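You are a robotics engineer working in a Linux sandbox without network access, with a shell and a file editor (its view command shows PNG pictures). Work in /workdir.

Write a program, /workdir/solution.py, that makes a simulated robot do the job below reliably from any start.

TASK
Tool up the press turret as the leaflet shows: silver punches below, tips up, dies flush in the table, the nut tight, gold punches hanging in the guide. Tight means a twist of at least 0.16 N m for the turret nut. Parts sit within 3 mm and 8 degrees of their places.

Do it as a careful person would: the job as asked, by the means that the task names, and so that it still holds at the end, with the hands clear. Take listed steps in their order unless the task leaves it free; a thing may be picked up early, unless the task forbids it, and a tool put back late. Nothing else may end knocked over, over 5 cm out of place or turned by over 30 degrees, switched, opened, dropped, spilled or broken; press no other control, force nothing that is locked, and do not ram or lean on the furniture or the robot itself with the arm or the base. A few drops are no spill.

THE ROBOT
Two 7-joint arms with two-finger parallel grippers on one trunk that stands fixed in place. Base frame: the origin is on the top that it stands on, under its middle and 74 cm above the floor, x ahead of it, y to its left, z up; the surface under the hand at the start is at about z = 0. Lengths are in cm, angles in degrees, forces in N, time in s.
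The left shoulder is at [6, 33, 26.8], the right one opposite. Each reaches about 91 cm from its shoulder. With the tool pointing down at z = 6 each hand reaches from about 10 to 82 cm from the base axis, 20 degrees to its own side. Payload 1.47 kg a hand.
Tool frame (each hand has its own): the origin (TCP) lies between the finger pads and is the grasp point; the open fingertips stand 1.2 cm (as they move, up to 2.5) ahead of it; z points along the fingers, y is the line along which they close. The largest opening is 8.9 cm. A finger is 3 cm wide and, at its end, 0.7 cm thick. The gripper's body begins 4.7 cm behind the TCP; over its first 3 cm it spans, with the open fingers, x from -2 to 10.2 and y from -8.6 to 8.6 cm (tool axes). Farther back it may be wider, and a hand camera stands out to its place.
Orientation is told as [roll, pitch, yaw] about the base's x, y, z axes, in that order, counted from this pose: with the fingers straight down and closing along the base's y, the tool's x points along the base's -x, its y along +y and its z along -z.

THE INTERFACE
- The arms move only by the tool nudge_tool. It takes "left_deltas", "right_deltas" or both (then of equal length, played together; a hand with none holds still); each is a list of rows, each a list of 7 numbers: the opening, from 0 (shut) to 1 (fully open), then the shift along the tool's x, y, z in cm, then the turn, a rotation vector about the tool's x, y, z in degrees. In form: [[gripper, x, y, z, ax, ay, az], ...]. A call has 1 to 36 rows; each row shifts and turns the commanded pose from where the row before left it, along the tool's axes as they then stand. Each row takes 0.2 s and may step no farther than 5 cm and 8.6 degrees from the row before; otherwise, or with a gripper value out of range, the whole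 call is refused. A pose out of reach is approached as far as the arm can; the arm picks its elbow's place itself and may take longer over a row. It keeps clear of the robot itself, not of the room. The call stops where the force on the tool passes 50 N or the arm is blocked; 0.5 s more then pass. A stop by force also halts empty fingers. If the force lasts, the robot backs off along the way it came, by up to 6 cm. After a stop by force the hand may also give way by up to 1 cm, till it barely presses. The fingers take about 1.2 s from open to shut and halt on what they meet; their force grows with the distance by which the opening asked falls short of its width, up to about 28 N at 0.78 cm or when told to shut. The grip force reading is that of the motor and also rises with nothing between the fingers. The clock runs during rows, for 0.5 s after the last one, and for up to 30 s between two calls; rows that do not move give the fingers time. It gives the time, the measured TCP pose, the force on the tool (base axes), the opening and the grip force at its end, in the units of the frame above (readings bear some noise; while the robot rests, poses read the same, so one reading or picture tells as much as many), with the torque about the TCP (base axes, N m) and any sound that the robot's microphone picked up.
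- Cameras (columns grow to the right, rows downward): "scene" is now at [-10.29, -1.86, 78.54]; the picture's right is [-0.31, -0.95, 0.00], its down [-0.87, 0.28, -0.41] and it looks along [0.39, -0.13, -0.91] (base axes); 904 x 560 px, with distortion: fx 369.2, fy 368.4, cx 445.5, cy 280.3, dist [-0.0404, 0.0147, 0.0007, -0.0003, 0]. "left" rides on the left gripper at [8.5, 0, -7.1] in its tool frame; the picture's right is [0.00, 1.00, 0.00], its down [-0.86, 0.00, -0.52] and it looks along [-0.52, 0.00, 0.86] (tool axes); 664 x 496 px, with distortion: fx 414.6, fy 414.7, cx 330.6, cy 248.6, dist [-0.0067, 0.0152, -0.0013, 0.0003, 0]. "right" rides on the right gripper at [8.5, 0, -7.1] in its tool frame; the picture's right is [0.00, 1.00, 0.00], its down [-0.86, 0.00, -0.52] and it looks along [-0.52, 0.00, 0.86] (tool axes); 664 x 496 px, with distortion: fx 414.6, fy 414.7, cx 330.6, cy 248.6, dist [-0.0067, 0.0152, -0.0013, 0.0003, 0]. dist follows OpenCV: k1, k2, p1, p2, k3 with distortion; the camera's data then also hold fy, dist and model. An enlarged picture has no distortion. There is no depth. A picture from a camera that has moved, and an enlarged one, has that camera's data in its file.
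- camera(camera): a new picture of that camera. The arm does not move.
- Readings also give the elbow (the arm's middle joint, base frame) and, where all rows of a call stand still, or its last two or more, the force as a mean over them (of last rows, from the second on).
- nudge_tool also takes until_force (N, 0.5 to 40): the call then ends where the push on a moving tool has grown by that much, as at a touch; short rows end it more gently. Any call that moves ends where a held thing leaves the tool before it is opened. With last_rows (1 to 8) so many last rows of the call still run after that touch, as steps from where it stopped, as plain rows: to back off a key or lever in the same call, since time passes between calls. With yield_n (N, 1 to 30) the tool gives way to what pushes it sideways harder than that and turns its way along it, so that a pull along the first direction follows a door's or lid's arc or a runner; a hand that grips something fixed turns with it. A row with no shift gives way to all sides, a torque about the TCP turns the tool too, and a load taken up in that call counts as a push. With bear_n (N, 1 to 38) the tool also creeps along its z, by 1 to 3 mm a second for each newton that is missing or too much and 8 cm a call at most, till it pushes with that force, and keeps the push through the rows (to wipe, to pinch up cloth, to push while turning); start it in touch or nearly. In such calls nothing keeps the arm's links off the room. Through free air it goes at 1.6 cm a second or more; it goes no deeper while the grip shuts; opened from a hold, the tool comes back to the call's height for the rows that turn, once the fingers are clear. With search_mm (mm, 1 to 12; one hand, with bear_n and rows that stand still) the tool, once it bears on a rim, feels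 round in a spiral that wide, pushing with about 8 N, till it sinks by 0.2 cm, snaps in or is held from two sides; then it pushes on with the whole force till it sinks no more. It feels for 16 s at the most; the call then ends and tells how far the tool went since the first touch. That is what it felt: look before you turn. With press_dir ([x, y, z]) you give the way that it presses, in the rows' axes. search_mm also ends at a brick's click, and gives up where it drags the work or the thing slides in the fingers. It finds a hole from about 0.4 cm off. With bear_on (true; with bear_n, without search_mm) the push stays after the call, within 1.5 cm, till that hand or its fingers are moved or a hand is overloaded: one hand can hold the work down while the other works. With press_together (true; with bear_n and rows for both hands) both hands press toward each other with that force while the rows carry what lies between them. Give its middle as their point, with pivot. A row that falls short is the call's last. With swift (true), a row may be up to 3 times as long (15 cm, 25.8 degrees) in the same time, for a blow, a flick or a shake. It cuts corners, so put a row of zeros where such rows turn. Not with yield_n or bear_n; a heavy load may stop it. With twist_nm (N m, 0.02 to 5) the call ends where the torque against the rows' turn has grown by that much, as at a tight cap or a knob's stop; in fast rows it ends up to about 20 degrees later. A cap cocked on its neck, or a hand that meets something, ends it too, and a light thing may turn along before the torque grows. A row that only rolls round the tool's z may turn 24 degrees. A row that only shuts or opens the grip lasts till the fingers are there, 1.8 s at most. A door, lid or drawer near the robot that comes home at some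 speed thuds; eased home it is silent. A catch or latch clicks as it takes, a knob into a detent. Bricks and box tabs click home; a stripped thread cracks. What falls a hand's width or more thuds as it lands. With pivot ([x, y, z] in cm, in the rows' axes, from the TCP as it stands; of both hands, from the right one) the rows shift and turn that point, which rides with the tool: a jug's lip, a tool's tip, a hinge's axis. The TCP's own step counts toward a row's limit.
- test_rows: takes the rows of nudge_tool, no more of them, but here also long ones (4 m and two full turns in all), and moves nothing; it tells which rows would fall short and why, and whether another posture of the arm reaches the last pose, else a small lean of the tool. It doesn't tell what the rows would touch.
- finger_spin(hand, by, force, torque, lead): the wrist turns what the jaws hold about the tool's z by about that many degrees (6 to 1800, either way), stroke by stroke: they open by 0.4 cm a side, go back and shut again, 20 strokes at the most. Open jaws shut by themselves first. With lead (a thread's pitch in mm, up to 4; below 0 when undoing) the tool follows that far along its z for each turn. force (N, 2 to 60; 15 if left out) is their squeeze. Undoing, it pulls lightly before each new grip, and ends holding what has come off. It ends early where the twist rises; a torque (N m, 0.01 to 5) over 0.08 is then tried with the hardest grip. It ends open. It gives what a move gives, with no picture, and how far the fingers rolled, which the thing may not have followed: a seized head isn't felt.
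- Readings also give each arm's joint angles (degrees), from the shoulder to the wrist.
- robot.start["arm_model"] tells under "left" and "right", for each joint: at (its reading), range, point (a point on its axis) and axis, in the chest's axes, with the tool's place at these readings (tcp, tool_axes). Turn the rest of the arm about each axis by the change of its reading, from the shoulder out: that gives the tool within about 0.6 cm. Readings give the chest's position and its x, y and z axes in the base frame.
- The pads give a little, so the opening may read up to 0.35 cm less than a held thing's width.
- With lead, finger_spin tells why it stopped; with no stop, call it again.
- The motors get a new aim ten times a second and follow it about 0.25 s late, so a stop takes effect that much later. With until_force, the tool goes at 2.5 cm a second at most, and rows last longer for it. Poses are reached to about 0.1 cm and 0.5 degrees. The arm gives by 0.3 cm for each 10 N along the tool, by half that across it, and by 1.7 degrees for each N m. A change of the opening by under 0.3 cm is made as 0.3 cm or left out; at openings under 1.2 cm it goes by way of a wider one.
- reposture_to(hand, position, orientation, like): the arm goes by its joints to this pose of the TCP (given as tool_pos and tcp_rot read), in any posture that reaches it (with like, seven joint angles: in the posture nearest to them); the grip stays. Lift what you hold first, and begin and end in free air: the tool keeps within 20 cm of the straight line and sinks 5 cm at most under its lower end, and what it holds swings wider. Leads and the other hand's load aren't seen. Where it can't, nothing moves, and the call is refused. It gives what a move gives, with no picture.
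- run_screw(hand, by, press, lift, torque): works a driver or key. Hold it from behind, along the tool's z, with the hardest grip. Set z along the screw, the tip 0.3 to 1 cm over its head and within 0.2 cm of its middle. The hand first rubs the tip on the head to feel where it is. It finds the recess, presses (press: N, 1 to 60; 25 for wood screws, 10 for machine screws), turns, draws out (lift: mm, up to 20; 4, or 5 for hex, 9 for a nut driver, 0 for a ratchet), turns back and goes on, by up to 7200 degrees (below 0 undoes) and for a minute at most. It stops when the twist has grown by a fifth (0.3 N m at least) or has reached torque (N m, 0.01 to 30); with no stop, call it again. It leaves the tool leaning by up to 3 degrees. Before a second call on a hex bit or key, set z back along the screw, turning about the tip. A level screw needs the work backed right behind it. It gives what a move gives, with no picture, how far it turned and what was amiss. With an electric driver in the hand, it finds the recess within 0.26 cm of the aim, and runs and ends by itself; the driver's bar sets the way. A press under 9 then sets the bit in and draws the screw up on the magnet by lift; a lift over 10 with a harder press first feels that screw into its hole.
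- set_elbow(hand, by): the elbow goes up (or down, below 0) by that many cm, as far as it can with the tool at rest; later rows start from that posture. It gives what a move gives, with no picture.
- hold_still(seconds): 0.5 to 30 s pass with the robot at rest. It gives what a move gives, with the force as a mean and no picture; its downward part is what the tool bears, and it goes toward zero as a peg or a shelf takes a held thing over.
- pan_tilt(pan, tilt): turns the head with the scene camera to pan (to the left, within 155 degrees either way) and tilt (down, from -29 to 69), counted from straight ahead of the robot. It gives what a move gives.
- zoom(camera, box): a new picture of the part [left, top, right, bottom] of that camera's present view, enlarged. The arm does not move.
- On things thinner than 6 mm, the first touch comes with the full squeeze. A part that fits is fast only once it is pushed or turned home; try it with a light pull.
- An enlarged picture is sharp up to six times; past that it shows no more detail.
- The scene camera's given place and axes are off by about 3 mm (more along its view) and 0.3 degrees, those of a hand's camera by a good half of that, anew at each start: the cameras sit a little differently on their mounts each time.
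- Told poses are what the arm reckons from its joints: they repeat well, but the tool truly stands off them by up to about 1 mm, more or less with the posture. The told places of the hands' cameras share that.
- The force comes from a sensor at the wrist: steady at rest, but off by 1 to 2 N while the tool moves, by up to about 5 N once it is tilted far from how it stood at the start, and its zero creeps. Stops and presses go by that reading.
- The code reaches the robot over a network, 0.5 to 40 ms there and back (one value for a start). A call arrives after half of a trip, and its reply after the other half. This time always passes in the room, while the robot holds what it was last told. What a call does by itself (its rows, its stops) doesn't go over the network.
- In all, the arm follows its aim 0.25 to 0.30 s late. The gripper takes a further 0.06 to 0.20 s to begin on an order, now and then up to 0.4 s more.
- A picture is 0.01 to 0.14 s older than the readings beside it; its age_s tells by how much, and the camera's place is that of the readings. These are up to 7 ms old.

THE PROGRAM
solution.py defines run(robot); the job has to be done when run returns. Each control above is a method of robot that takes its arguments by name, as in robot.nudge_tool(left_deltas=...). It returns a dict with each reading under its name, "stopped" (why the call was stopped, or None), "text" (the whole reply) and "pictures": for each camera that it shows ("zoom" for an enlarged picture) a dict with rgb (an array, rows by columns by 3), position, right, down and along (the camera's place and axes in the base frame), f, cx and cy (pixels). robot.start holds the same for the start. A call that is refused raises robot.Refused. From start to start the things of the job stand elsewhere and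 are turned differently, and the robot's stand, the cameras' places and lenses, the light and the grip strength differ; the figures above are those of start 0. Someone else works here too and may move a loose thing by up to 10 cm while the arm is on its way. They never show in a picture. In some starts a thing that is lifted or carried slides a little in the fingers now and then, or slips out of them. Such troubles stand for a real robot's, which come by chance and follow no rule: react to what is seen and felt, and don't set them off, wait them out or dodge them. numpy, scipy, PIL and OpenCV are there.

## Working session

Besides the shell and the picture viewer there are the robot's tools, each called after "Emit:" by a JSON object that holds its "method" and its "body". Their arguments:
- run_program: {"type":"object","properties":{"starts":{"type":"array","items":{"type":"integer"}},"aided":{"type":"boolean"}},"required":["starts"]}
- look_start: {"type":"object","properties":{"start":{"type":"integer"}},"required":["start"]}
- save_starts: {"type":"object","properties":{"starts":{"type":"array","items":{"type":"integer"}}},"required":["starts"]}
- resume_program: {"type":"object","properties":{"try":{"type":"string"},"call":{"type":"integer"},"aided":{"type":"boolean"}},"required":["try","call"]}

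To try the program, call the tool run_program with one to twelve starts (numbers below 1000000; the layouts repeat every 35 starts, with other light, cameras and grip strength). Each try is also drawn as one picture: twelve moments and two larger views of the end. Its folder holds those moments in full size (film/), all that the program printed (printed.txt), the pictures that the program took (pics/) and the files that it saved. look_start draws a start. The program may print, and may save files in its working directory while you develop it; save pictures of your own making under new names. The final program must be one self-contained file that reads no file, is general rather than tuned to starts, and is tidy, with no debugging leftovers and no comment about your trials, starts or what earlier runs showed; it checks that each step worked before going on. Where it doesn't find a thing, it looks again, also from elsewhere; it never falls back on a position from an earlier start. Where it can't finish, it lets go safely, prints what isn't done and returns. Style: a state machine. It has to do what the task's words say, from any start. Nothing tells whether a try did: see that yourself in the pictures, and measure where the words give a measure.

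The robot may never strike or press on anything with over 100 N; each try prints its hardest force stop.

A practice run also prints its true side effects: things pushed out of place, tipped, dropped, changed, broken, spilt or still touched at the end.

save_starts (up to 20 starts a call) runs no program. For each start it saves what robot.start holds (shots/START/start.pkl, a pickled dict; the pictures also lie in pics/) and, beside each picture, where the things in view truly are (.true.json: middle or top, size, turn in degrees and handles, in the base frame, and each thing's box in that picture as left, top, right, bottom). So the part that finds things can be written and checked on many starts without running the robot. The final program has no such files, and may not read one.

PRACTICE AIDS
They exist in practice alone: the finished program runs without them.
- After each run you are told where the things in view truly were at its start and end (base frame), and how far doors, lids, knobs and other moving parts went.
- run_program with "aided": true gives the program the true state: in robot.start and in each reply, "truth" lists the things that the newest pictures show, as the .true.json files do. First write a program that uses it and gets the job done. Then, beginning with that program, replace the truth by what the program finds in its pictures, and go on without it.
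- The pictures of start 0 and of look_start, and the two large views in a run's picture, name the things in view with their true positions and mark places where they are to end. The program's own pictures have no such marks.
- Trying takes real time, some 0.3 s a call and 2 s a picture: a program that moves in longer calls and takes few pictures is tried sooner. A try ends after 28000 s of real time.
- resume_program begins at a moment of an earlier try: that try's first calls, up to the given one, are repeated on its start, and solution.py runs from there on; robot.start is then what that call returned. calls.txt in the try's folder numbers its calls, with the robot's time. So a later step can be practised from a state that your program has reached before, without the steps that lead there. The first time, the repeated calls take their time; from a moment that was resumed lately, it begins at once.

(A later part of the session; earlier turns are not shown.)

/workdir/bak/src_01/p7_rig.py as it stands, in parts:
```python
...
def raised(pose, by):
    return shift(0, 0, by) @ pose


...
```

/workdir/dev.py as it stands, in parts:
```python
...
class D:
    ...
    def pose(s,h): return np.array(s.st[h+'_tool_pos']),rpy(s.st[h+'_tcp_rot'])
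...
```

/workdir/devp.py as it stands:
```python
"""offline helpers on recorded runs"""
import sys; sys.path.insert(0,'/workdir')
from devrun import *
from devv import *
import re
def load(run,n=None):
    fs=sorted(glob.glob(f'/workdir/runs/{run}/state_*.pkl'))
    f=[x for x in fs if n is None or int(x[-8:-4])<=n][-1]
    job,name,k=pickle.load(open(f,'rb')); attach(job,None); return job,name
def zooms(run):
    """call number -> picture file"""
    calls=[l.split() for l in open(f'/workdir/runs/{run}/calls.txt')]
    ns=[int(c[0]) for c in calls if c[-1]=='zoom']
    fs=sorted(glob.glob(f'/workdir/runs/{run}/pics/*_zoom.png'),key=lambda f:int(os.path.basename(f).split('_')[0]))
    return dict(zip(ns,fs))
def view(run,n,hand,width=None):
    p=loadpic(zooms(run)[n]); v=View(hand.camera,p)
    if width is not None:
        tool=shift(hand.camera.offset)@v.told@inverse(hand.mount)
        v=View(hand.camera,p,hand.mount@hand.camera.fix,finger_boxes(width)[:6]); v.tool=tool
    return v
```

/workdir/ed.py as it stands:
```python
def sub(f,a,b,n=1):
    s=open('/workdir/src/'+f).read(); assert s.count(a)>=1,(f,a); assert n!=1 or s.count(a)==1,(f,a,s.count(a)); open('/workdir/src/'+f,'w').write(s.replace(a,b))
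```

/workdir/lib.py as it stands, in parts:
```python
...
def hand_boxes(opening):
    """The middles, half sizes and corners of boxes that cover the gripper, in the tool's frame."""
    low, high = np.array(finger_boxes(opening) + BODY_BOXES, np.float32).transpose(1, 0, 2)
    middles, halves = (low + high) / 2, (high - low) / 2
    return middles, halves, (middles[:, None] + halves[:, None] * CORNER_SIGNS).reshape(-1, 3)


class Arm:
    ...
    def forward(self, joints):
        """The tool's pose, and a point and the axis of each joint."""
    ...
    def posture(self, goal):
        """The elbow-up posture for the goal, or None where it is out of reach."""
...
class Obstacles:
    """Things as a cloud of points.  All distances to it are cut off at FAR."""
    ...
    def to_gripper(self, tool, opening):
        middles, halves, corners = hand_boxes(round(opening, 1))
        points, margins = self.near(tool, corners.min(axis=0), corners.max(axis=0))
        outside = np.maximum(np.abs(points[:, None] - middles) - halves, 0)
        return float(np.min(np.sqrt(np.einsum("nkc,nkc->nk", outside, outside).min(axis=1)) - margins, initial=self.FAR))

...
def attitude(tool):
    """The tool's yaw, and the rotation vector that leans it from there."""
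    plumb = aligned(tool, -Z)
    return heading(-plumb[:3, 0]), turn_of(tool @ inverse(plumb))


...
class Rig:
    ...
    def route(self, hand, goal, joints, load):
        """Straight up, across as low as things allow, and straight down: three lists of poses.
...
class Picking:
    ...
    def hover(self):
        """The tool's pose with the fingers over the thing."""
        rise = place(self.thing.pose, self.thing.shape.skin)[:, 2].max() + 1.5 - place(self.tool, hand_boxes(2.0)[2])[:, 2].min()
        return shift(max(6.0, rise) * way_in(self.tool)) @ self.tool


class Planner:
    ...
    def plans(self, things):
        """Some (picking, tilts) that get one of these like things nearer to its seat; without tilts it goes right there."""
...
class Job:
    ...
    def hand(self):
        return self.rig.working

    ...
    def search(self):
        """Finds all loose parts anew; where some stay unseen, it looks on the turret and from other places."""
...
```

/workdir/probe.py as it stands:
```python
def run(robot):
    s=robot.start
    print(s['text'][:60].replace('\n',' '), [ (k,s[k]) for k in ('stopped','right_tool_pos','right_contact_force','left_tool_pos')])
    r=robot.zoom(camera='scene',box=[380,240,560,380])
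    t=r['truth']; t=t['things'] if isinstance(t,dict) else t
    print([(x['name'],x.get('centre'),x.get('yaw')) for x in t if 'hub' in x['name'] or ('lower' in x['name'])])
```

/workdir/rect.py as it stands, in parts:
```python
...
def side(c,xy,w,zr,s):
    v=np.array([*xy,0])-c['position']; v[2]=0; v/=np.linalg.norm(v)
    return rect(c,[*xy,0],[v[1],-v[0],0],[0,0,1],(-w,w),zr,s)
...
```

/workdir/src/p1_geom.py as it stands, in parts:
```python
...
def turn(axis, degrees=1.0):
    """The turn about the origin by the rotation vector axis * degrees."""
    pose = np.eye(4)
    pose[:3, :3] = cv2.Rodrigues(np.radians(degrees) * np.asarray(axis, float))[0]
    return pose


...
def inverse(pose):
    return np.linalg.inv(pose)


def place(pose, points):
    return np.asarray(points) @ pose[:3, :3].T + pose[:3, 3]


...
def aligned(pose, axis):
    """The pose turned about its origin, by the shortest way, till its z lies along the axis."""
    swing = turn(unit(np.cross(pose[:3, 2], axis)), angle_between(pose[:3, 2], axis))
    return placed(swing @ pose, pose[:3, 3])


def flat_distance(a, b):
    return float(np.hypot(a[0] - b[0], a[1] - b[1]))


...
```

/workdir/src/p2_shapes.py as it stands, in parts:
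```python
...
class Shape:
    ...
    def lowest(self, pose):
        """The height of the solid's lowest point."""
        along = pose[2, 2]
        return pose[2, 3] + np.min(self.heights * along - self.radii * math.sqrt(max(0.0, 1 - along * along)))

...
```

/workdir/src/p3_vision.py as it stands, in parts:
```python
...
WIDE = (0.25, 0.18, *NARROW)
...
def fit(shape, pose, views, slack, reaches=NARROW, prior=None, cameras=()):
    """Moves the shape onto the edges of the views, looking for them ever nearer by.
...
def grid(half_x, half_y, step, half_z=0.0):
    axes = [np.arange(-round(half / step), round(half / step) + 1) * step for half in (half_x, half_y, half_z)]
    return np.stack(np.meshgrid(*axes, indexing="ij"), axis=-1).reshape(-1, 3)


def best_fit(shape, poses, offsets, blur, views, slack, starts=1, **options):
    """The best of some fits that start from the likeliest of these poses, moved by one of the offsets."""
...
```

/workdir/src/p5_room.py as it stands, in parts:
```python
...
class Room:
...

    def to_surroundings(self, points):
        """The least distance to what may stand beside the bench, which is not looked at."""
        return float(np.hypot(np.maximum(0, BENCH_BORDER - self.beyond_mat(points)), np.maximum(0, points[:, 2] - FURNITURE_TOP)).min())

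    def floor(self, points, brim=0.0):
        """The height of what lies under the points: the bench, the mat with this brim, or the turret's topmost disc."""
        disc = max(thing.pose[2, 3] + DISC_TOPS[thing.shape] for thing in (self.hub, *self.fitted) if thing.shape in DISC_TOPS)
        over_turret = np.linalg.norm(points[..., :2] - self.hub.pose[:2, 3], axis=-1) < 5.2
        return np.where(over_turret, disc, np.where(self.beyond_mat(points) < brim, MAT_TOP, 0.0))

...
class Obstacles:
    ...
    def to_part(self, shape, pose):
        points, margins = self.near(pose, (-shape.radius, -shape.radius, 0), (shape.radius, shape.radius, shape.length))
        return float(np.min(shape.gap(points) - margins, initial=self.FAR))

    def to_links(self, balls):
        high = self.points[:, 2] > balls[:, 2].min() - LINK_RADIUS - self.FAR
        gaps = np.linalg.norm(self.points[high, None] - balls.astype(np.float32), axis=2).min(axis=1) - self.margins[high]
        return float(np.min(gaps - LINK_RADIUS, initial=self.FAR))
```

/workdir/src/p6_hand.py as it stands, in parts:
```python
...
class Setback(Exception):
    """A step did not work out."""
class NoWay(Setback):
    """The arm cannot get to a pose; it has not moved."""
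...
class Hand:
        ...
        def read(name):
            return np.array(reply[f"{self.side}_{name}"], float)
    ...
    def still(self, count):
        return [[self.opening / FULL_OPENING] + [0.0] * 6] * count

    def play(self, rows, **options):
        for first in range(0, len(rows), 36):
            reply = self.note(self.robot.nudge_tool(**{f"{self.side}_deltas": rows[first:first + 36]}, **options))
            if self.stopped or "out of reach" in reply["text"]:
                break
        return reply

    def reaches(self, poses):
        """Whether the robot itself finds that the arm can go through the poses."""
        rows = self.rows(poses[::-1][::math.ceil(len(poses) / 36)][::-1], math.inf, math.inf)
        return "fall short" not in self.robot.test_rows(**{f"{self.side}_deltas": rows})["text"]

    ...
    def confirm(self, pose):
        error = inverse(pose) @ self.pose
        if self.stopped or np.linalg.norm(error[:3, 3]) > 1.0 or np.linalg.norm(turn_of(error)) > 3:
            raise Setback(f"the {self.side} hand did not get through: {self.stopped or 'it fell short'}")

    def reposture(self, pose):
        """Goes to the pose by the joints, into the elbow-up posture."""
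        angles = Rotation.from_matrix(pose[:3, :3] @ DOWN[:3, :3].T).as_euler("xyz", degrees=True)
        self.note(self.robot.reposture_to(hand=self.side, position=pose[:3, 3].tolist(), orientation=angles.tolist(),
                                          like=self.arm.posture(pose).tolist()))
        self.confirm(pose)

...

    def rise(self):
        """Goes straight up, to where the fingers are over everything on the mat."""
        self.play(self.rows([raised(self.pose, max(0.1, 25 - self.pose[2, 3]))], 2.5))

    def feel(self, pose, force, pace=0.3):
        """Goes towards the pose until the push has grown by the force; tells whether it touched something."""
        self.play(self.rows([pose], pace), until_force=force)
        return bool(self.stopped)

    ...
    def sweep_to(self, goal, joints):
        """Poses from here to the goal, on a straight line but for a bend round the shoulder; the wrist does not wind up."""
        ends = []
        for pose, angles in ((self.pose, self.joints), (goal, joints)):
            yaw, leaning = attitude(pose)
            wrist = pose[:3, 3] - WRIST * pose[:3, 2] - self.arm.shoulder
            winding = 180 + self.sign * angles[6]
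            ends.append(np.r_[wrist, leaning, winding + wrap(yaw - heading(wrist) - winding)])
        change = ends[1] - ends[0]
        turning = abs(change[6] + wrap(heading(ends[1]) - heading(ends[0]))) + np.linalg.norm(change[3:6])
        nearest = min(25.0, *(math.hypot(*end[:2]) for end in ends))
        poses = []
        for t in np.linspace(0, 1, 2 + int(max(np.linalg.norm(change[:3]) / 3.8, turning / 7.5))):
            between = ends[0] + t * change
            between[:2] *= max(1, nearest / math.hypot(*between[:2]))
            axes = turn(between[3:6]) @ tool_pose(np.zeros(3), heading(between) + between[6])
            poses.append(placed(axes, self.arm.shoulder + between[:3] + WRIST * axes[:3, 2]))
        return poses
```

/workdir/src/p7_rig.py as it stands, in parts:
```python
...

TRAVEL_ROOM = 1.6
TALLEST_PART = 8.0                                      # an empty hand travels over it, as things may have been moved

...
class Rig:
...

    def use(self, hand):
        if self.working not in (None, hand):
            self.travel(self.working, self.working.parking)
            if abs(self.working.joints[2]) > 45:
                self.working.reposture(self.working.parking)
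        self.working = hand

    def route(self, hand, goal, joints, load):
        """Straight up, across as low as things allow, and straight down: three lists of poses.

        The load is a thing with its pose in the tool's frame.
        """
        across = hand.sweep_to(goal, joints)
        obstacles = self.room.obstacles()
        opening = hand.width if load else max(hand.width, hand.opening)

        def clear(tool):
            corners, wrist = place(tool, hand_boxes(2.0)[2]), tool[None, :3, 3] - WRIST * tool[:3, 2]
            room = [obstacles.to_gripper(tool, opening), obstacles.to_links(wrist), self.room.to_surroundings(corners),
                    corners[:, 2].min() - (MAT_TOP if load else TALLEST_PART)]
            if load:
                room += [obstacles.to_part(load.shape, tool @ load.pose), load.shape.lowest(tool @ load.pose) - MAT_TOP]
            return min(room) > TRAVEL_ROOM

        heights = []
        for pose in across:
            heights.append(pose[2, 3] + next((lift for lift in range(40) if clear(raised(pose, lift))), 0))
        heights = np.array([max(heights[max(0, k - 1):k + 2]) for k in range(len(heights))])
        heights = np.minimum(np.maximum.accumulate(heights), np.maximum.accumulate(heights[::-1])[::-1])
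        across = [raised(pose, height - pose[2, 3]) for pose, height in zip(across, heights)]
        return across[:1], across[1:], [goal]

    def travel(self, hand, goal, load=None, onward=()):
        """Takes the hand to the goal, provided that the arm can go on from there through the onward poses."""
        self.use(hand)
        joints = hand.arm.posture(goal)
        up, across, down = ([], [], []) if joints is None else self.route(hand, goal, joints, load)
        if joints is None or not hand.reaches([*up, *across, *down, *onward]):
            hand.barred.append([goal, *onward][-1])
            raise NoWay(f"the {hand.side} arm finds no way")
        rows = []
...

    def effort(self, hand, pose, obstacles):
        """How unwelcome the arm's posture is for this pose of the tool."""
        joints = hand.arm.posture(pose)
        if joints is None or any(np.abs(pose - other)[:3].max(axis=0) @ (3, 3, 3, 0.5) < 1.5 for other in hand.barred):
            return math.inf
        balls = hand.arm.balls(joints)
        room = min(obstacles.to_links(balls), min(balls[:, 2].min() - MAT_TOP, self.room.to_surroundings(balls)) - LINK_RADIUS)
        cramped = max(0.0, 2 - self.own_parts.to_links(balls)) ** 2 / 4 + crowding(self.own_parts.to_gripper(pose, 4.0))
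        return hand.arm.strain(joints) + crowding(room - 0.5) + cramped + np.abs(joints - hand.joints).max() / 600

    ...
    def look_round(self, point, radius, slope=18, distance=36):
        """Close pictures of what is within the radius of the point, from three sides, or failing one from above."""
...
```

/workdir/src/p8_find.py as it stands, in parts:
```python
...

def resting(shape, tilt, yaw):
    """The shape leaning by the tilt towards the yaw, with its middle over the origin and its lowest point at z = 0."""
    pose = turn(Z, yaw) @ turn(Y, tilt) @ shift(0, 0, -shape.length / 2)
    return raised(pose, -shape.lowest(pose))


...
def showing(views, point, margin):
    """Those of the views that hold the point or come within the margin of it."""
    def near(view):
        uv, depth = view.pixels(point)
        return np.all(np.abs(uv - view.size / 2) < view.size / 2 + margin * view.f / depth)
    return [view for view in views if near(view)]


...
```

```bash
cd /workdir && cat > t49.py <<'EOF'
from devp import *
np.set_printoptions(precision=1,suppress=True)
job,name=load('028_start9',117); print(name)
p=job.plans[0][0]; hand=p.hand; rig=job.rig
print(hand.side,hand.pose[:3,3],hand.joints, hand.width)
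hand.opening=p.opening
goal=p.hover(); j=hand.arm.posture(goal); print(goal[:3,3],j)
up,across,down=rig.route(hand,goal,j,None)
ob=Obstacles([job.room.hub]); ob.FAR=12
for q in up+across+down: print(q[:3,3],'yaw %.0f lean %.0f'%(attitude(q)[0],np.linalg.norm(attitude(q)[1])),'gap %.1f'%ob.to_gripper(q,8.9),'%.1f'%ob.to_gripper(q,3.4))
rows=hand.rows(across,4.9,start=up[0]); print(len(rows))
EOF
python t49.py; grep -E '^1(2[7-9]|3[0-3]) ' runs/027_start9/calls.txt; grep -E '^1(1[7-9]|2[0-4]) ' runs/028_start9/calls.txt
```

```text
approach
right [ 22.7 -60.   38.7] [-41.8 -30.5 -11.  118.3  -5.6  91.8   6.7] 8.87
[26.5 18.5 12.5] [ 57.5  24.    2.6 104.9  28.9  56.5  68.8]
[ 22.7 -60.   38.7] yaw 122 lean 0 gap 12.0 12.0
[ 22.9 -56.4  38.7] yaw 122 lean 1 gap 12.0 12.0
[ 23.  -52.8  37.4] yaw 124 lean 2 gap 12.0 12.0
[ 23.2 -49.3  36.2] yaw 126 lean 4 gap 12.0 12.0
[ 24.8 -46.7  34.9] yaw 129 lean 5 gap 12.0 12.0
[ 26.2 -43.5  33.6] yaw 133 lean 6 gap 12.0 12.0
[ 27.4 -39.8  32.4] yaw 138 lean 7 gap 12.0 12.0
[ 27.9 -35.6  31.2] yaw 144 lean 8 gap 12.0 12.0
[ 27.9 -31.4  29.9] yaw 149 lean 9 gap 12.0 12.0
[ 27.2 -27.4  28.7] yaw 154 lean 10 gap 12.0 12.0
[ 26.  -23.8  27.5] yaw 158 lean 11 gap 12.0 12.0
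[ 24.6 -20.7  26.3] yaw 162 lean 13 gap 12.0 12.0
[ 24.7 -17.1  25.1] yaw 164 lean 14 gap 9.4 11.2
[ 24.9 -13.6  23.9] yaw 165 lean 15 gap 5.9 7.5
[ 25.  -10.   23.1] yaw 166 lean 16 gap 3.0 3.9
[25.2 -6.4 23.1] yaw 166 lean 17 gap 2.7 1.3
[25.4 -2.9 23.1] yaw 165 lean 18 gap 4.1 1.2
[25.6  0.7 23.1] yaw 164 lean 19 gap 1.8 1.1
[25.7  4.2 23.1] yaw 162 lean 20 gap 2.4 4.2
[25.9  7.8 21.9] yaw 161 lean 21 gap 4.9 6.3
[26.1 11.4 17.8] yaw 158 lean 23 gap 4.7 6.8
[26.3 14.9 14.7] yaw 156 lean 24 gap 7.3 9.7
[26.5 18.5 13.6] yaw 154 lean 25 gap 10.7 12.0
[26.5 18.5 12.5] yaw 154 lean 25 gap 10.4 12.0
23
127 206.1 s test_rows
128 213.9 s nudge_tool
129 217.1 s nudge_tool
130 220.8 s reposture_to
131 220.8 s test_rows
132 226.4 s nudge_tool
133 226.5 s zoom
117 179.4 s zoom
118 180.1 s test_rows
119 187.9 s nudge_tool
120 191.1 s nudge_tool
121 194.6 s reposture_to
122 194.7 s test_rows
123 200.7 s nudge_tool
124 200.7 s zoom
```

```bash
cd /workdir
python - <<'EOF'
for s in (9,3,6):
    c=[l.split() for l in open(f'/workdir/runs/027_start{s}/calls.txt')]
    t=''.join({'test_rows':'T','nudge_tool':'n','zoom':'z'}.get(x[-1],'?') for x in c)
    import re
    print(s,[(m.start()+1,m.group(0)) for m in re.finditer('Tn{4,5}z',t)][:24])
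EOF
grep -h -i -E "fell short|would meet|out of reach" runs/02[2-5]*/log.txt | grep -v 'test:' | cut -c1-260 | sed -E 's/[0-9]+/N/g' | sort | uniq -c | sort -rn | head; grep -h 'fit line_up' runs/025*/log.txt | awk '{n=$3; for(i=1;i<=NF;i++) if($i=="score") {split($(i+1),a,"/"); print n,int(a[1]*20)/20}}' | sort | uniq -c | awk '{printf "%s %s:%s  ",$2,$3,$1}'
```

```text
9 [(344, 'Tnnnnz'), (373, 'Tnnnnz'), (407, 'Tnnnnz'), (546, 'Tnnnnz'), (552, 'Tnnnnnz'), (939, 'Tnnnnnz'), (1182, 'Tnnnnz'), (1496, 'Tnnnnz'), (1534, 'Tnnnnz'), (1573, 'Tnnnnz'), (1861, 'Tnnnnz'), (1891, 'Tnnnnnz'), (2479, 'Tnnnnz'), (2507, 'Tnnnnz')]
3 []
6 [(95, 'Tnnnnz')]
      1    [N] nudge_tool: ['left hand out of reach, approached as far as the arm can: row N (row N: the arm is stretched; short by N.N cm and N.N degrees)']
die 0.6:4  die 0.65:15  die 0.7:13  hub: 0.4:3  hub: 0.45:4  hub: 0.5:10  hub: 0.55:8  hub: 0.6:5  hub: 0.65:1  punch 0.4:3  punch 0.45:11  punch 0.5:8  punch 0.55:9  punch 0.6:1  
```

```bash
cd /workdir && cat > solution.py <<'EOF'
def run(robot):
    print('\n'.join(l[:420] for l in robot.start['text'].split('\n') if not any(w in l for w in ('force','torque','chest','head'))))
EOF
cp solution.py probe2.py
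```

```text
(no output)
```

Emit:
{"method": "resume_program", "body": {"try": "027_start6", "call": 96}}

```text
start 6: the program ran to its end; ended at 151 s after 0 calls; force stops 0; side effects: tur low4 is still touched; picture: runs/033_start6/film.png
truly, at the start (base frame, cm): die table middle [37.4, -26.5, 4.4], turned -90.0 degrees; punch guide middle [37.1, -44.4, 2.6], turned -93.0 degrees; lower punch middle [22.4, -3.3, 4.2], turned -98.0 degrees; turret die middle [33.3, 9.4, 1.7], turned 110.0 degrees; lower punch middle [24.4, 1.7, 4.2], turned 151.0 degrees; turret die middle [35.0, 19.3, 1.7], turned 155.0 degrees; upper punch middle [21.8, -21.6, 4.2], turned -31.0 degrees; lower punch middle [20.5, 9.9, 4.2], turned -11.0 degrees; turret die middle [41.8, -7.8, 1.7], turned -77.0 degrees; upper punch middle [34.8, -9.1, 4.2], turned 176.0 degrees; lower punch middle [42.6, -18.6, 4.2], turned -83.0 degrees; turret die middle [37.3, 2.1, 1.7], turned 127.0 degrees; upper punch middle [23.6, -33.3, 4.2], turned -125.0 degrees; lower punch middle [23.8, 20.6, 4.2], turned 8.0 degrees; turret die middle [41.6, 10.2, 1.7], turned -71.0 degrees; turret nut middle [38.2, -15.8, 1.7], turned 71.0 degrees
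truly, at the end (base frame, cm): die table middle [37.4, -26.5, 4.4], turned -90.0 degrees; punch guide middle [37.1, -44.4, 2.6], turned -93.0 degrees; lower punch middle [22.4, -3.3, 4.2], turned -98.0 degrees; turret die middle [33.3, 9.4, 1.7], turned 110.0 degrees; upper punch middle [26.1, -38.5, 4.2], turned -79.0 degrees; lower punch middle [24.4, 1.7, 4.2], turned 151.0 degrees; turret die middle [35.0, 19.3, 1.7], turned 155.0 degrees; upper punch middle [21.8, -21.6, 4.2], turned -31.0 degrees; lower punch middle [20.5, 9.9, 4.2], turned -11.0 degrees; turret die middle [41.8, -7.8, 1.7], turned -77.0 degrees; upper punch middle [34.8, -9.1, 4.2], turned 176.0 degrees; lower punch middle [42.6, -18.6, 4.2], turned -83.0 degrees; turret die middle [37.3, 2.1, 1.7], turned 127.0 degrees; upper punch middle [23.6, -33.3, 4.2], turned -125.0 degrees; turret die middle [41.6, 10.2, 1.7], turned -71.0 degrees; upper punch middle [24.1, -43.6, 4.2], turned -20.0 degrees
clock: 151.5
left_tool_pos: [19.76, -14.55, 13.06]
left_tcp_rot: [0.2, -18.5, -0.2]
left_width: 0.92
left_joint angles: [23.1, 20.9, 61.4, 120.9, -45.9, 56.2, -68.7]
left_elbow: [15.99, 23.69, 53.31]
right_tool_pos: [23.0, -60.11, 38.88]
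right_tcp_rot: [-0.1, 0.1, 122.0]
right_width: 8.88
right_joint angles: [-47.2, -29.5, -7.4, 117.7, -3.6, 91.5, 4.2]
right_elbow: [-1.2, -26.18, 54.9]
left joints allow a turn about the tool's z of: [120.0, -250.0]
```

Emit:
{"method": "resume_program", "body": {"try": "027_start9", "call": 345}}

```text
start 9: the program ran to its end; ended at 677 s after 0 calls; force stops 0; side effects: tur low0 is still touched; picture: runs/034_start9/film.png
truly, at the start (base frame, cm): die table middle [37.4, -16.5, 4.4], turned -90.0 degrees; punch guide middle [37.4, -30.2, 2.6], turned -90.0 degrees; lower punch middle [19.2, 5.3, 4.2], turned -18.0 degrees; turret die middle [42.9, 9.1, 1.7], turned 9.0 degrees; upper punch middle [20.7, -27.8, 4.2], turned -147.0 degrees; lower punch middle [35.1, 10.3, 4.2], turned -8.0 degrees; turret die middle [19.6, 14.7, 1.7], turned -141.0 degrees; upper punch middle [26.4, -22.7, 4.2], turned -155.0 degrees; lower punch middle [25.7, 19.0, 4.2], turned 141.0 degrees; turret die middle [39.0, 14.4, 1.7], turned -156.0 degrees; upper punch middle [22.2, -15.4, 4.2], turned -138.0 degrees; lower punch middle [41.9, 22.0, 4.2], turned -73.0 degrees; turret die middle [43.8, 4.6, 1.4], turned 169.0 degrees; upper punch middle [20.5, -19.4, 4.2], turned 160.0 degrees; lower punch middle [19.4, 26.7, 4.2], turned 55.0 degrees; turret die middle [44.0, 28.8, 1.3], turned -105.0 degrees
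truly, at the end (base frame, cm): die table middle [37.4, -16.5, 4.4], turned -90.0 degrees; punch guide middle [37.4, -30.2, 2.6], turned -90.0 degrees; lower punch middle [23.8, 0.0, 12.1], turned 80.0 degrees; turret die middle [42.9, 9.1, 1.7], turned 9.0 degrees; upper punch middle [20.7, -27.8, 4.2], turned -147.0 degrees; lower punch middle [21.4, -3.2, 5.8], turned -167.0 degrees; turret die middle [19.6, 14.7, 1.7], turned -141.0 degrees; upper punch middle [26.4, -22.7, 4.2], turned -155.0 degrees; lower punch middle [23.0, 1.3, 5.9], turned -39.0 degrees; turret die middle [39.0, 14.4, 1.7], turned -156.0 degrees; upper punch middle [22.2, -15.4, 4.2], turned -139.0 degrees; lower punch middle [41.9, 22.0, 4.2], turned -73.0 degrees; turret die middle [43.8, 4.7, 1.4], turned 167.0 degrees; upper punch middle [20.5, -19.4, 4.2], turned 160.0 degrees; lower punch middle [19.4, 26.7, 4.2], turned 55.0 degrees; turret die middle [43.7, 28.7, 1.4], turned -99.0 degrees
clock: 677.2
left_tool_pos: [22.95, 60.12, 38.88]
left_tcp_rot: [0.0, 0.2, -122.1]
left_width: 8.87
left_joint angles: [-21.4, -33.4, -24.4, 117.4, -13.3, 93.4, 15.0]
left_elbow: [-6.1, 30.59, 53.91]
right_tool_pos: [22.95, 1.03, 12.97]
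right_tcp_rot: [0.5, -25.1, -52.6]
right_width: 1.36
right_joint angles: [-21.4, -41.4, 89.8, 131.8, 21.2, 62.9, -75.7]
right_elbow: [-10.08, -21.11, 48.8]
right joints allow a turn about the tool's z of: [40.0, -130.0]
```

```bash
cd /workdir && cat > t50.py <<'EOF'
from devp import *
np.set_printoptions(precision=2,suppress=True)
D=[]
for f in glob.glob('runs/02[35]_start*/log.txt'):
    for l in open(f):
        m=re.search(r'fit line_up ([a-z ]+):.*score ([\d.]+)/.*moved \[([^\]]*)\] \[([^\]]*)\]',l)
        if m:
            d=np.array(m.group(3).split(),float); r=np.array(m.group(4).split(),float)
            D.append((m.group(1),float(m.group(2)),np.hypot(*d[:2]),abs(r[2])))
for n in ('hub','die table','punch guide'):
    a=np.array([d[1:] for d in D if d[0]==n]); print(n,len(a),'score',np.percentile(a[:,0],(0,5,50)),'shift',np.percentile(a[:,1],(50,95,100)),'turn',np.percentile(a[:,2],(50,95,100)))
for run in ('025_start35','025_start47','025_start50','025_start63','025_start48','025_start36'):
    out=[]
    for f in sorted(glob.glob(f'runs/{run}/state_*.pkl')):
        job,name,k=pickle.load(open(f,'rb'))
        if name=='choose' and job.hand:
            h=job.hand; j=h.arm.posture(h.pose)
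            if j is not None: out.append('%s%d/%d'%(h.side[0],np.linalg.norm(h.arm.forward(j)[1][3]-h.arm.forward(h.joints)[1][3]),h.joints[2]))
    print(run,' '.join(out))
EOF
python t50.py; sed -n '/^def fit/,$p' src/p3_vision.py
```

```text
hub 51 score [0.3  0.42 0.53] shift [0.06 0.13 0.24] turn [0.11 0.35 0.4 ]
die table 53 score [0.59 0.61 0.69] shift [0.09 0.21 0.29] turn [0.14 0.59 0.61]
punch guide 51 score [0.38 0.43 0.53] shift [0.08 0.2  0.27] turn [0.23 0.85 1.08]
025_start35 
025_start47 
025_start50 
025_start63 
025_start48 
025_start36 
def fit(shape, pose, views, slack, reaches=NARROW, prior=None, cameras=()):
    """Moves the shape onto the edges of the views, looking for them ever nearer by.

    `slack` tells how far it may be off the prior pose along and about the prior's axes.  The mounts of the given
    cameras are corrected along with it.
    """
    prior = pose if prior is None else prior
    slack = np.array(slack, float)
    if shape.round:
        slack[5] = 0.01
    spread = np.concatenate([slack] + [[0.2, 0.2, 0.5, 0.2, 0.2, 0.2]] * len(cameras))
    for reach in reaches:
        errors = [inverse(prior) @ pose] + [camera.fix for camera in cameras]
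        information = np.diag(spread ** -2.0)
        pull = -np.concatenate([np.r_[error[:3, 3], turn_of(error)] for error in errors]) / spread ** 2
        found, drawn = np.zeros((2, 2))
        for view in views:
            points, uv, depth, normals = view.drawn(shape, pose, shape.spacing)
            shown = view.shows(uv, depth)
            if shown.sum() < 6:
                continue
            points, uv, depth, normals = points[shown], uv[shown], depth[shown], normals[shown]
            pixel = depth / view.f
            offsets, sure = view.nearest_edges(uv, normals, max(1.0, reach / np.median(pixel)))
            core = np.linalg.norm(place(inverse(pose), points)[:, :2], axis=1) < 0.62
            found += sure.sum(), sure[core].sum()
            drawn += len(sure), core.sum()
            across = np.c_[normals, -np.sum(normals * (uv - view.centre), axis=1) / view.f] @ view.pose[:3, :3].T
            rows = np.zeros((len(points), len(spread)))
            movers = [(0, placed(prior, pose[:3, 3]), 1.0)]
            if view.camera in cameras:
                movers.append((6 + 6 * cameras.index(view.camera), view.pose, -1.0))
            for column, frame, sign in movers:
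                rows[:, column:column + 3] = sign * across @ frame[:3, :3]
                rows[:, column + 3:column + 6] = sign * np.radians(np.cross(points - frame[:3, 3], across)) @ frame[:3, :3]
            weights = sure / (0.03 ** 2 + (1.5 * pixel) ** 2)
            information += rows.T @ (rows * weights[:, None])
            pull += rows.T @ (weights * offsets * pixel)
        step = np.linalg.solve(information, pull)
        axes = prior[:3, :3]
        pose = placed(turn(axes @ step[3:6]) @ pose, pose[:3, 3] + axes @ step[:3])
        for k, camera in enumerate(cameras, 1):
            camera.fix = camera.fix @ shift(step[6 * k:6 * k + 3]) @ turn(step[6 * k + 3:6 * k + 6])
    return Fit(pose, *(found / np.maximum(drawn, (20, 10))))


def grid(half_x, half_y, step, half_z=0.0):
    axes = [np.arange(-round(half / step), round(half / step) + 1) * step for half in (half_x, half_y, half_z)]
    return np.stack(np.meshgrid(*axes, indexing="ij"), axis=-1).reshape(-1, 3)


def best_fit(shape, poses, offsets, blur, views, slack, starts=1, **options):
    """The best of some fits that start from the likeliest of these poses, moved by one of the offsets."""
    scores = np.array([sweep(shape, pose, offsets, views, blur) for pose in poses])
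    marks = np.array([place(pose, [shape.radius * X, shape.length * Z]) for pose in poses])[:, None] + offsets[:, None]
    fits = []
    while len(fits) < starts and scores.max() > -1:
        which, where = np.unravel_index(scores.argmax(), scores.shape)
        scores[np.linalg.norm(marks - marks[which, where], axis=-1).max(axis=-1) < 0.28] = -1
        fits.append(fit(shape, shift(offsets[where]) @ poses[which], views, slack, **options))
    return max(fits, key=lambda seen: seen.score)
```

```bash
cd /workdir && cat > t50.py <<'EOF'
from devp import *
for run in ('025_start35','025_start47','025_start50','025_start63','025_start48','025_start36'):
    out=[]; fs=sorted(glob.glob(f'runs/{run}/state_*.pkl'))
    for f in fs:
        job,name,k=pickle.load(open(f,'rb'))
        if name=='approach' and job.hand:
            h=job.hand; j=h.arm.posture(h.pose)
            if j is not None: out.append('%s%d/%d'%(h.side[0],np.linalg.norm(h.arm.forward(j)[1][3]-h.arm.forward(h.joints)[1][3]),h.joints[2]))
    print(run,len(fs),' '.join(out))
EOF
python t50.py; sed -n '/^def sweep/,/^def fit/p' src/p3_vision.py; ls runs/025_start50/pics 2>/dev/null | wc -l; ls runs/016_start*/S.pkl
```

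```text
025_start35 165 r6/-57 l13/77 r5/-27 l10/124 l8/103 l9/47 l8/60 l12/79 l18/98 l11/62 l12/92 l8/124 r5/-12 l4/105 l1/132 l15/87 l20/83 l12/81 l10/108 l16/77 r20/-70 r23/-69
025_start47 157 r1/11 l7/60 r1/10 l9/133 l11/99 l10/52 l3/50 l7/67 l14/97 l6/137 r5/27 r1/14 r5/51 r10/33 r14/31 r11/25 r10/19 l11/81 l10/118 l14/79
025_start50 218 r31/-47 l7/65 r0/2 r0/-7 l2/15 l0/5 l4/23 l6/28 l5/27 l8/35 l7/32 l9/39 l12/45 l0/5 l0/45 l4/49 l2/53 l12/113 l20/86 l0/122 l1/144 l4/148 r3/7 r27/-44 r18/-37 r11/24 r8/16 l16/80 l12/110 l18/77 r23/-44 r20/-41 r0/12 r0/11
025_start63 163 l2/-20 r13/78 r9/49 l0/-6 l5/-21 r18/152 r14/61 r7/61 l18/-34 l4/-8 l17/-45 r7/133 r3/126 r2/134 r4/147 r3/145 r15/96 r10/101 r14/101 r6/72 r11/114
025_start48 248 l3/25 r0/52 r1/46 r4/24 l9/31 l2/37 l12/31 r0/1 l21/39 r0/28 l2/29 l18/44 l27/48 l31/52 l25/56 l20/35 l31/-40 l23/-34 l16/-25 l1/2 l3/-7 r23/-41 l0/-25 l0/-13 l0/-5 l0/1 l0/9 l0/10 l0/12 l0/13 l0/13 l0/15 l0/16 l0/20 l0/22 l0/23 l0/21 l0/24 l0/25 l0/26 l0/28
025_start36 173 r1/13 l9/112 r5/31 l9/132 l12/98 l11/53 l22/98 l17/85 r10/32 l7/47 l0/33 l1/42 l0/39 l0/47 l0/52 l8/55 r15/33 r12/27 r8/16 l5/78 l8/117 r0/6
def sweep(shape, pose, offsets, views, blur, patch=1e3):
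    """How well the shape, moved from the pose by each of the offsets, lies on the edges of the views (0 to 1).

    It is drawn anew for each square patch of offsets.  Views from one place count as one, and the poorest place is left
    out, as something may stand in its way.
    """
    places, patches = {}, np.round(offsets[:, :2] / patch) @ (1000, 1)
    for view in views:
        uv, depth = view.pixels(place(pose, shape.length / 2 * Z) + offsets)
        margin = 0.6 * max(shape.length, 2 * shape.radius) * view.f / depth[:, None]
        in_view = np.flatnonzero(np.all((uv > -margin) & (uv < view.size + margin), axis=1) & (depth > 3))
        to_camera = inverse(view.pose)
        for number in np.unique(patches[in_view]):
            near = in_view[patches[in_view] == number]
            middle = offsets[near].mean(axis=0)
            points, _, _, normals = view.drawn(shape, shift(middle) @ pose, max(shape.spacing, min(0.6, 3 * blur)))
            if not len(points):
                continue
            local = (place(to_camera, points) + ((offsets[near] - middle) @ to_camera[:3, :3].T)[:, None]).astype(np.float32)
            uv = local[..., :2] * (np.float32(view.f) / np.maximum(local[..., 2:], 0.1)) + view.centre.astype(np.float32)
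            shown = view.shows(uv, local[..., 2])
            uv[..., 1] += view.size[1] * (np.round(np.arctan2(normals[:, 1], normals[:, 0]) * 12 / np.pi) % 12).astype(np.float32)
            votes = sample(view.field(blur * view.f / np.median(depth[in_view])), uv) / np.float32(VOTE) - CHANCE
            total = places.setdefault(tuple(np.round(view.told[:3, 3] / 2)), np.zeros((2, len(offsets))))
            total[:, near] += np.array([(votes * shown).sum(axis=1), shown.sum(axis=1)]) / len(points)
    if not places:
        return np.zeros(len(offsets))
    votes, shares = np.array(list(places.values())).transpose(1, 0, 2)
    scores = -np.sort(-np.where(shares > 0.5, votes / np.maximum(shares, 0.8), -1), axis=0)
    counts = (shares > 0.5).sum(axis=0)
    kept = np.arange(len(scores))[:, None] < np.where(counts > 2, counts - 1, counts)
    return (scores * kept).sum(axis=0) / (kept.sum(axis=0) + 0.25)


@dataclass
class Fit:
    pose: np.ndarray
    score: float                                        # the share of the shape's edges that were found
    core: float                                         # the same for the edges near its axis: a tip's or a bore's


def fit(shape, pose, views, slack, reaches=NARROW, prior=None, cameras=()):
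0
runs/016_start0/S.pkl
runs/016_start11/S.pkl
runs/016_start12/S.pkl
runs/016_start13/S.pkl
runs/016_start14/S.pkl
runs/016_start15/S.pkl
runs/016_start22/S.pkl
runs/016_start24/S.pkl
runs/016_start28/S.pkl
runs/016_start33/S.pkl
runs/016_start4/S.pkl
runs/016_start5/S.pkl
```

```bash
cd /workdir && python - <<'EOF'
from ed import sub
# --- routes
sub('p7_rig.py','''TRAVEL_ROOM = 1.6
''','''TRAVEL_ROOM = 1.9
SLIDE = 2.5                                             # by how much a carried part may slide down in the fingers
''')
s=open('src/p7_rig.py').read()
a=s.index('    def use(self, hand):'); b=s.index('    def effort(self, hand')
s=s[:a]+'''    def use(self, hand):
        if self.working not in (None, hand):
            self.park(self.working)
        self.working = hand

    def park(self, hand):
        """Takes the empty hand to its side, and the arm into its easiest posture."""
        try:
            self.travel(hand, hand.parking)
        except NoWay:
            hand.rise(hand.parking[2, 3])
        if abs(hand.joints[2]) > 45 or hand.askew() > 8 or flat_distance(hand.pose[:3, 3], hand.parking[:3, 3]) > 2:
            hand.reposture(hand.parking)

    def route(self, hand, goal, joints, load):
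        """Poses that lead from straight over the hand's place to straight over the goal, as low as things allow.

        The load is a thing with its pose in the tool's frame.
        """
        obstacles, heights = self.room.obstacles(), []

        def gap(tool):
            corners, wrist = place(tool, hand_boxes(2.0)[2]), tool[None, :3, 3] - WRIST * tool[:3, 2]
            gaps = [obstacles.to_gripper(tool, 2.0), obstacles.to_gripper(tool, max(hand.width, hand.opening)), obstacles.to_links(wrist),
                    self.room.to_surroundings(corners), corners[:, 2].min() - (MAT_TOP if load else TALLEST_PART)]
            for part in [raised(tool @ load.pose, -slide) for slide in (0, SLIDE)] if load else ():
                gaps += [obstacles.to_part(load.shape, part), load.shape.lowest(part) - MAT_TOP]
            return min(gaps)

        across = hand.sweep_to(goal, joints)
        for pose in across:
            while (lack := TRAVEL_ROOM - gap(pose)) > 0:
                pose = raised(pose, min(lack, 3) + 0.3)
            heights.append(pose[2, 3])
        heights = np.array([max(heights[max(0, k - 2):k + 3]) for k in range(len(heights))])
        heights = np.minimum(np.maximum.accumulate(heights), np.maximum.accumulate(heights[::-1])[::-1])
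        return [raised(pose, height - pose[2, 3]) for pose, height in zip(across, heights)][::2]

    def travel(self, hand, goal, load=None, onward=()):
        """Takes the hand up, across and gently down to the goal, provided that the arm can go on through the onward poses."""
        self.use(hand)
        joints = hand.arm.posture(goal)
        across = [] if joints is None else self.route(hand, goal, joints, load)
        if not across or not hand.reaches([*across, goal, *onward]):
            if across and not load and goal is not hand.parking and hand.askew() > 15:
                self.park(hand)
                return self.travel(hand, goal, load, onward)
            hand.barred.append([goal, *onward][-1])
            raise NoWay(f"the {hand.side} arm finds no way")
        rows = hand.rows(across[:1], 3.0) + hand.still(1) if across[0][2, 3] > hand.pose[2, 3] + 0.01 else []
        hand.play(rows + hand.rows(across[1:], 4.9, start=across[0]) + hand.still(2))
        hand.confirm(across[-1])
        if across[-1][2, 3] > goal[2, 3] + 0.01 and hand.feel(goal, 8, pace=0.5, rest=1):
            raise Setback(f"the {hand.side} hand met something on its way down")
        hand.confirm(goal)

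'''+s[b:]
open('src/p7_rig.py','w').write(s)
sub('p6_hand.py','''    def rise(self):
        """Goes straight up, to where the fingers are over everything on the mat."""
        self.play(self.rows([raised(self.pose, max(0.1, 25 - self.pose[2, 3]))], 2.5))

    def feel(self, pose, force, pace=0.3):
        """Goes towards the pose until the push has grown by the force; tells whether it touched something."""
        self.play(self.rows([pose], pace), until_force=force)
''','''    def askew(self):
        """How far the elbow has drifted from its place in the elbow-up posture."""
        joints = self.arm.posture(self.pose)
        return 0.0 if joints is None else np.linalg.norm(self.arm.forward(joints)[1][3] - self.arm.forward(self.joints)[1][3])

    def rise(self, height=25):
        """Goes straight up, to where the fingers are over everything on the mat."""
        self.play(self.rows([raised(self.pose, max(0.1, height - self.pose[2, 3]))], 2.5))

    def feel(self, pose, force, pace=0.3, rest=0):
        """Goes towards the pose until the push has grown by the force; tells whether it touched something."""
        self.play(self.rows([pose], pace) + self.still(rest), until_force=force)
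''')
sub('p6_hand.py','''        """Poses from here to the goal, on a straight line but for a bend round the shoulder; the wrist does not wind up."""''',
'''        """Poses, half a row apart, on a straight line to the goal but for a bend round the shoulder; the wrist does not wind up."""''')
sub('p6_hand.py','''np.linspace(0, 1, 2 + int(max(''','''np.linspace(0, 1, 3 + 2 * int(max(''')
# --- turret
sub('p5_room.py','''        disc = max(thing.pose[2, 3] + DISC_TOPS[thing.shape] for thing in (self.hub, *self.fitted) if thing.shape in DISC_TOPS)
        over_turret = np.linalg.norm(points[..., :2] - self.hub.pose[:2, 3], axis=-1) < 5.2
        return np.where(over_turret, disc, np.where(''','''        disc = self.top_disc()
        over_turret = np.linalg.norm(points[..., :2] - self.hub.pose[:2, 3], axis=-1) < 5.2
        return np.where(over_turret, disc.pose[2, 3] + DISC_TOPS[disc.shape], np.where(''')
sub('p5_room.py','''    def to_surroundings(self, points):''','''    def top_disc(self):
        return [thing for thing in (self.hub, *self.fitted) if thing.shape in DISC_TOPS][-1]

    def move_turret(self, pose):
        """Notes that the turret, with all that is in it, has slid on the mat till its top disc has this pose."""
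        before = self.top_disc().pose
        change = raised(aligned(pose, Z), before[2, 3] - pose[2, 3]) @ inverse(aligned(before, Z))
        for thing in (self.hub, *self.fitted):
            thing.pose = change @ thing.pose

    def to_surroundings(self, points):''')
sub('p8_find.py','''def resting(shape, tilt, yaw):''','''def displacement(before, after):
    """How far a disc's stations have moved sideways, at the most."""
    return np.linalg.norm((place(after, STATIONS) - place(before, STATIONS))[:, :2], axis=1).max()


def follow_turret(rig, views):
    """The turret stands loose on the mat.  Tells whether it has been pushed from its place, and finds it anew if so."""
    disc, slack = rig.room.top_disc(), (0.3, 0.3, 0.1, 0.05, 0.05, 3)
    views = showing(views, disc.middle, 12)
    kept = seen = fit(disc.shape, disc.pose, views, slack, reaches=WIDE)
    if kept.score < 0.5:
        poses = [disc.pose @ turn(Z, yaw) for yaw in range(-36, 36, 6)]
        seen = best_fit(disc.shape, poses, grid(11, 11, 0.3), 0.22, views, slack, starts=3, reaches=WIDE)
    if displacement(disc.pose, seen.pose) < 0.3 or seen.score < min(0.5, max(0.35, kept.score + 0.1)):
        return False
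    rig.room.move_turret(seen.pose)
    rig.room.move_turret(fit(disc.shape, disc.pose, rig.look_round(disc.middle, 8.0, slope=24), slack, reaches=WIDE).pose)
    return True


def resting(shape, tilt, yaw):''')
EOF
grep -n 'WIDE\b.*=\|NARROW.*=' src/p3_vision.py | head -3; cat t44.py
```

```text
6:NARROW = (0.12, 0.08, 0.05, 0.03, 0.02, 0.02)           # how far off a fit looks for edges, round by round
7:WIDE = (0.25, 0.18, *NARROW)
186:def fit(shape, pose, views, slack, reaches=NARROW, prior=None, cameras=()):
"""survey + spot_parts on recorded views, examine stubbed by truth"""
from det import *
import resource, types
for d in sys.argv[1:]:
    S=pickle.load(open(f'runs/016_start{d}/S.pkl','rb')); views=[unpack(v,S['cams']) for v in S['views'] if v['cam']!='scene']
    room=Room([(6,33,0),(6,-33,0)]); room.mat=Thing(MAT,S['mat']); room.hub=Thing(HUB,S['hub']); room.leaflet=Thing(LEAFLET,S['leaflet'],1)
    groups=[views[k:k+4] for k in range(0,len(views),4)]; it=iter(groups)
    rig=types.SimpleNamespace(room=room,working=None,look_down=lambda p: next(it,[]))
    T=truth(int(d)); ex=[]
    def examine(rig,point,shapes):
        m=[x for x in T if x[0] in shapes and flat_distance(x[1],point)<2.4 and not any(flat_distance(t.middle,x[1])<1 for t in room.loose)]
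        ex.append((point.round(0)[:2].tolist(),bool(m)))
        if m: return Thing(m[0][0],shift(m[0][1])@turn(Y,m[0][2])@shift(0,0,-m[0][0].length/2))
    lib.examine=examine
    b0=lib.best_fit
    def bf(shape,*a,**k):
        r=b0(shape,*a,**k)
        if shape is LEAFLET: print(d,'leaflet %.2f'%r.score,place(r.pose,(9.65,0,0))[:2],round(heading(r.pose[:3,0]),1),'scene',place(S['leaflet'],(9.65,0,0))[:2],end=' ')
        return r
    lib.best_fit=bf; t=time.time()
    v=survey(rig,0); miss=spot_parts(rig,v,{TABLE:1,GUIDE:1,LOWER:5,UPPER:5,DIE:5,NUT:1},[]); lib.best_fit=b0
    print('%.0fs'%(time.time()-t),'missing',{k.name:c for k,c in miss.items()},'ex',sum(e[1] for e in ex),'+',[e[0] for e in ex if not e[1]],'unmatched',[(x[0].name,x[1],x[2]) for x in T if not any(match(t,[x]) for t in room.loose)],'MB',resource.getrusage(0).ru_maxrss//1024,end=' ')
    known,room.loose=room.loose,[]; ex.clear(); t=time.time()
    miss=spot_parts(rig,v,{TABLE:1,GUIDE:1,LOWER:5,UPPER:5,DIE:5,NUT:1},[k for k in known if lean(k.pose)<10]); print('again %.0fs'%(time.time()-t),len(ex),sum(miss.values()),flush=True)
    del v,views,groups,S,it,rig
```

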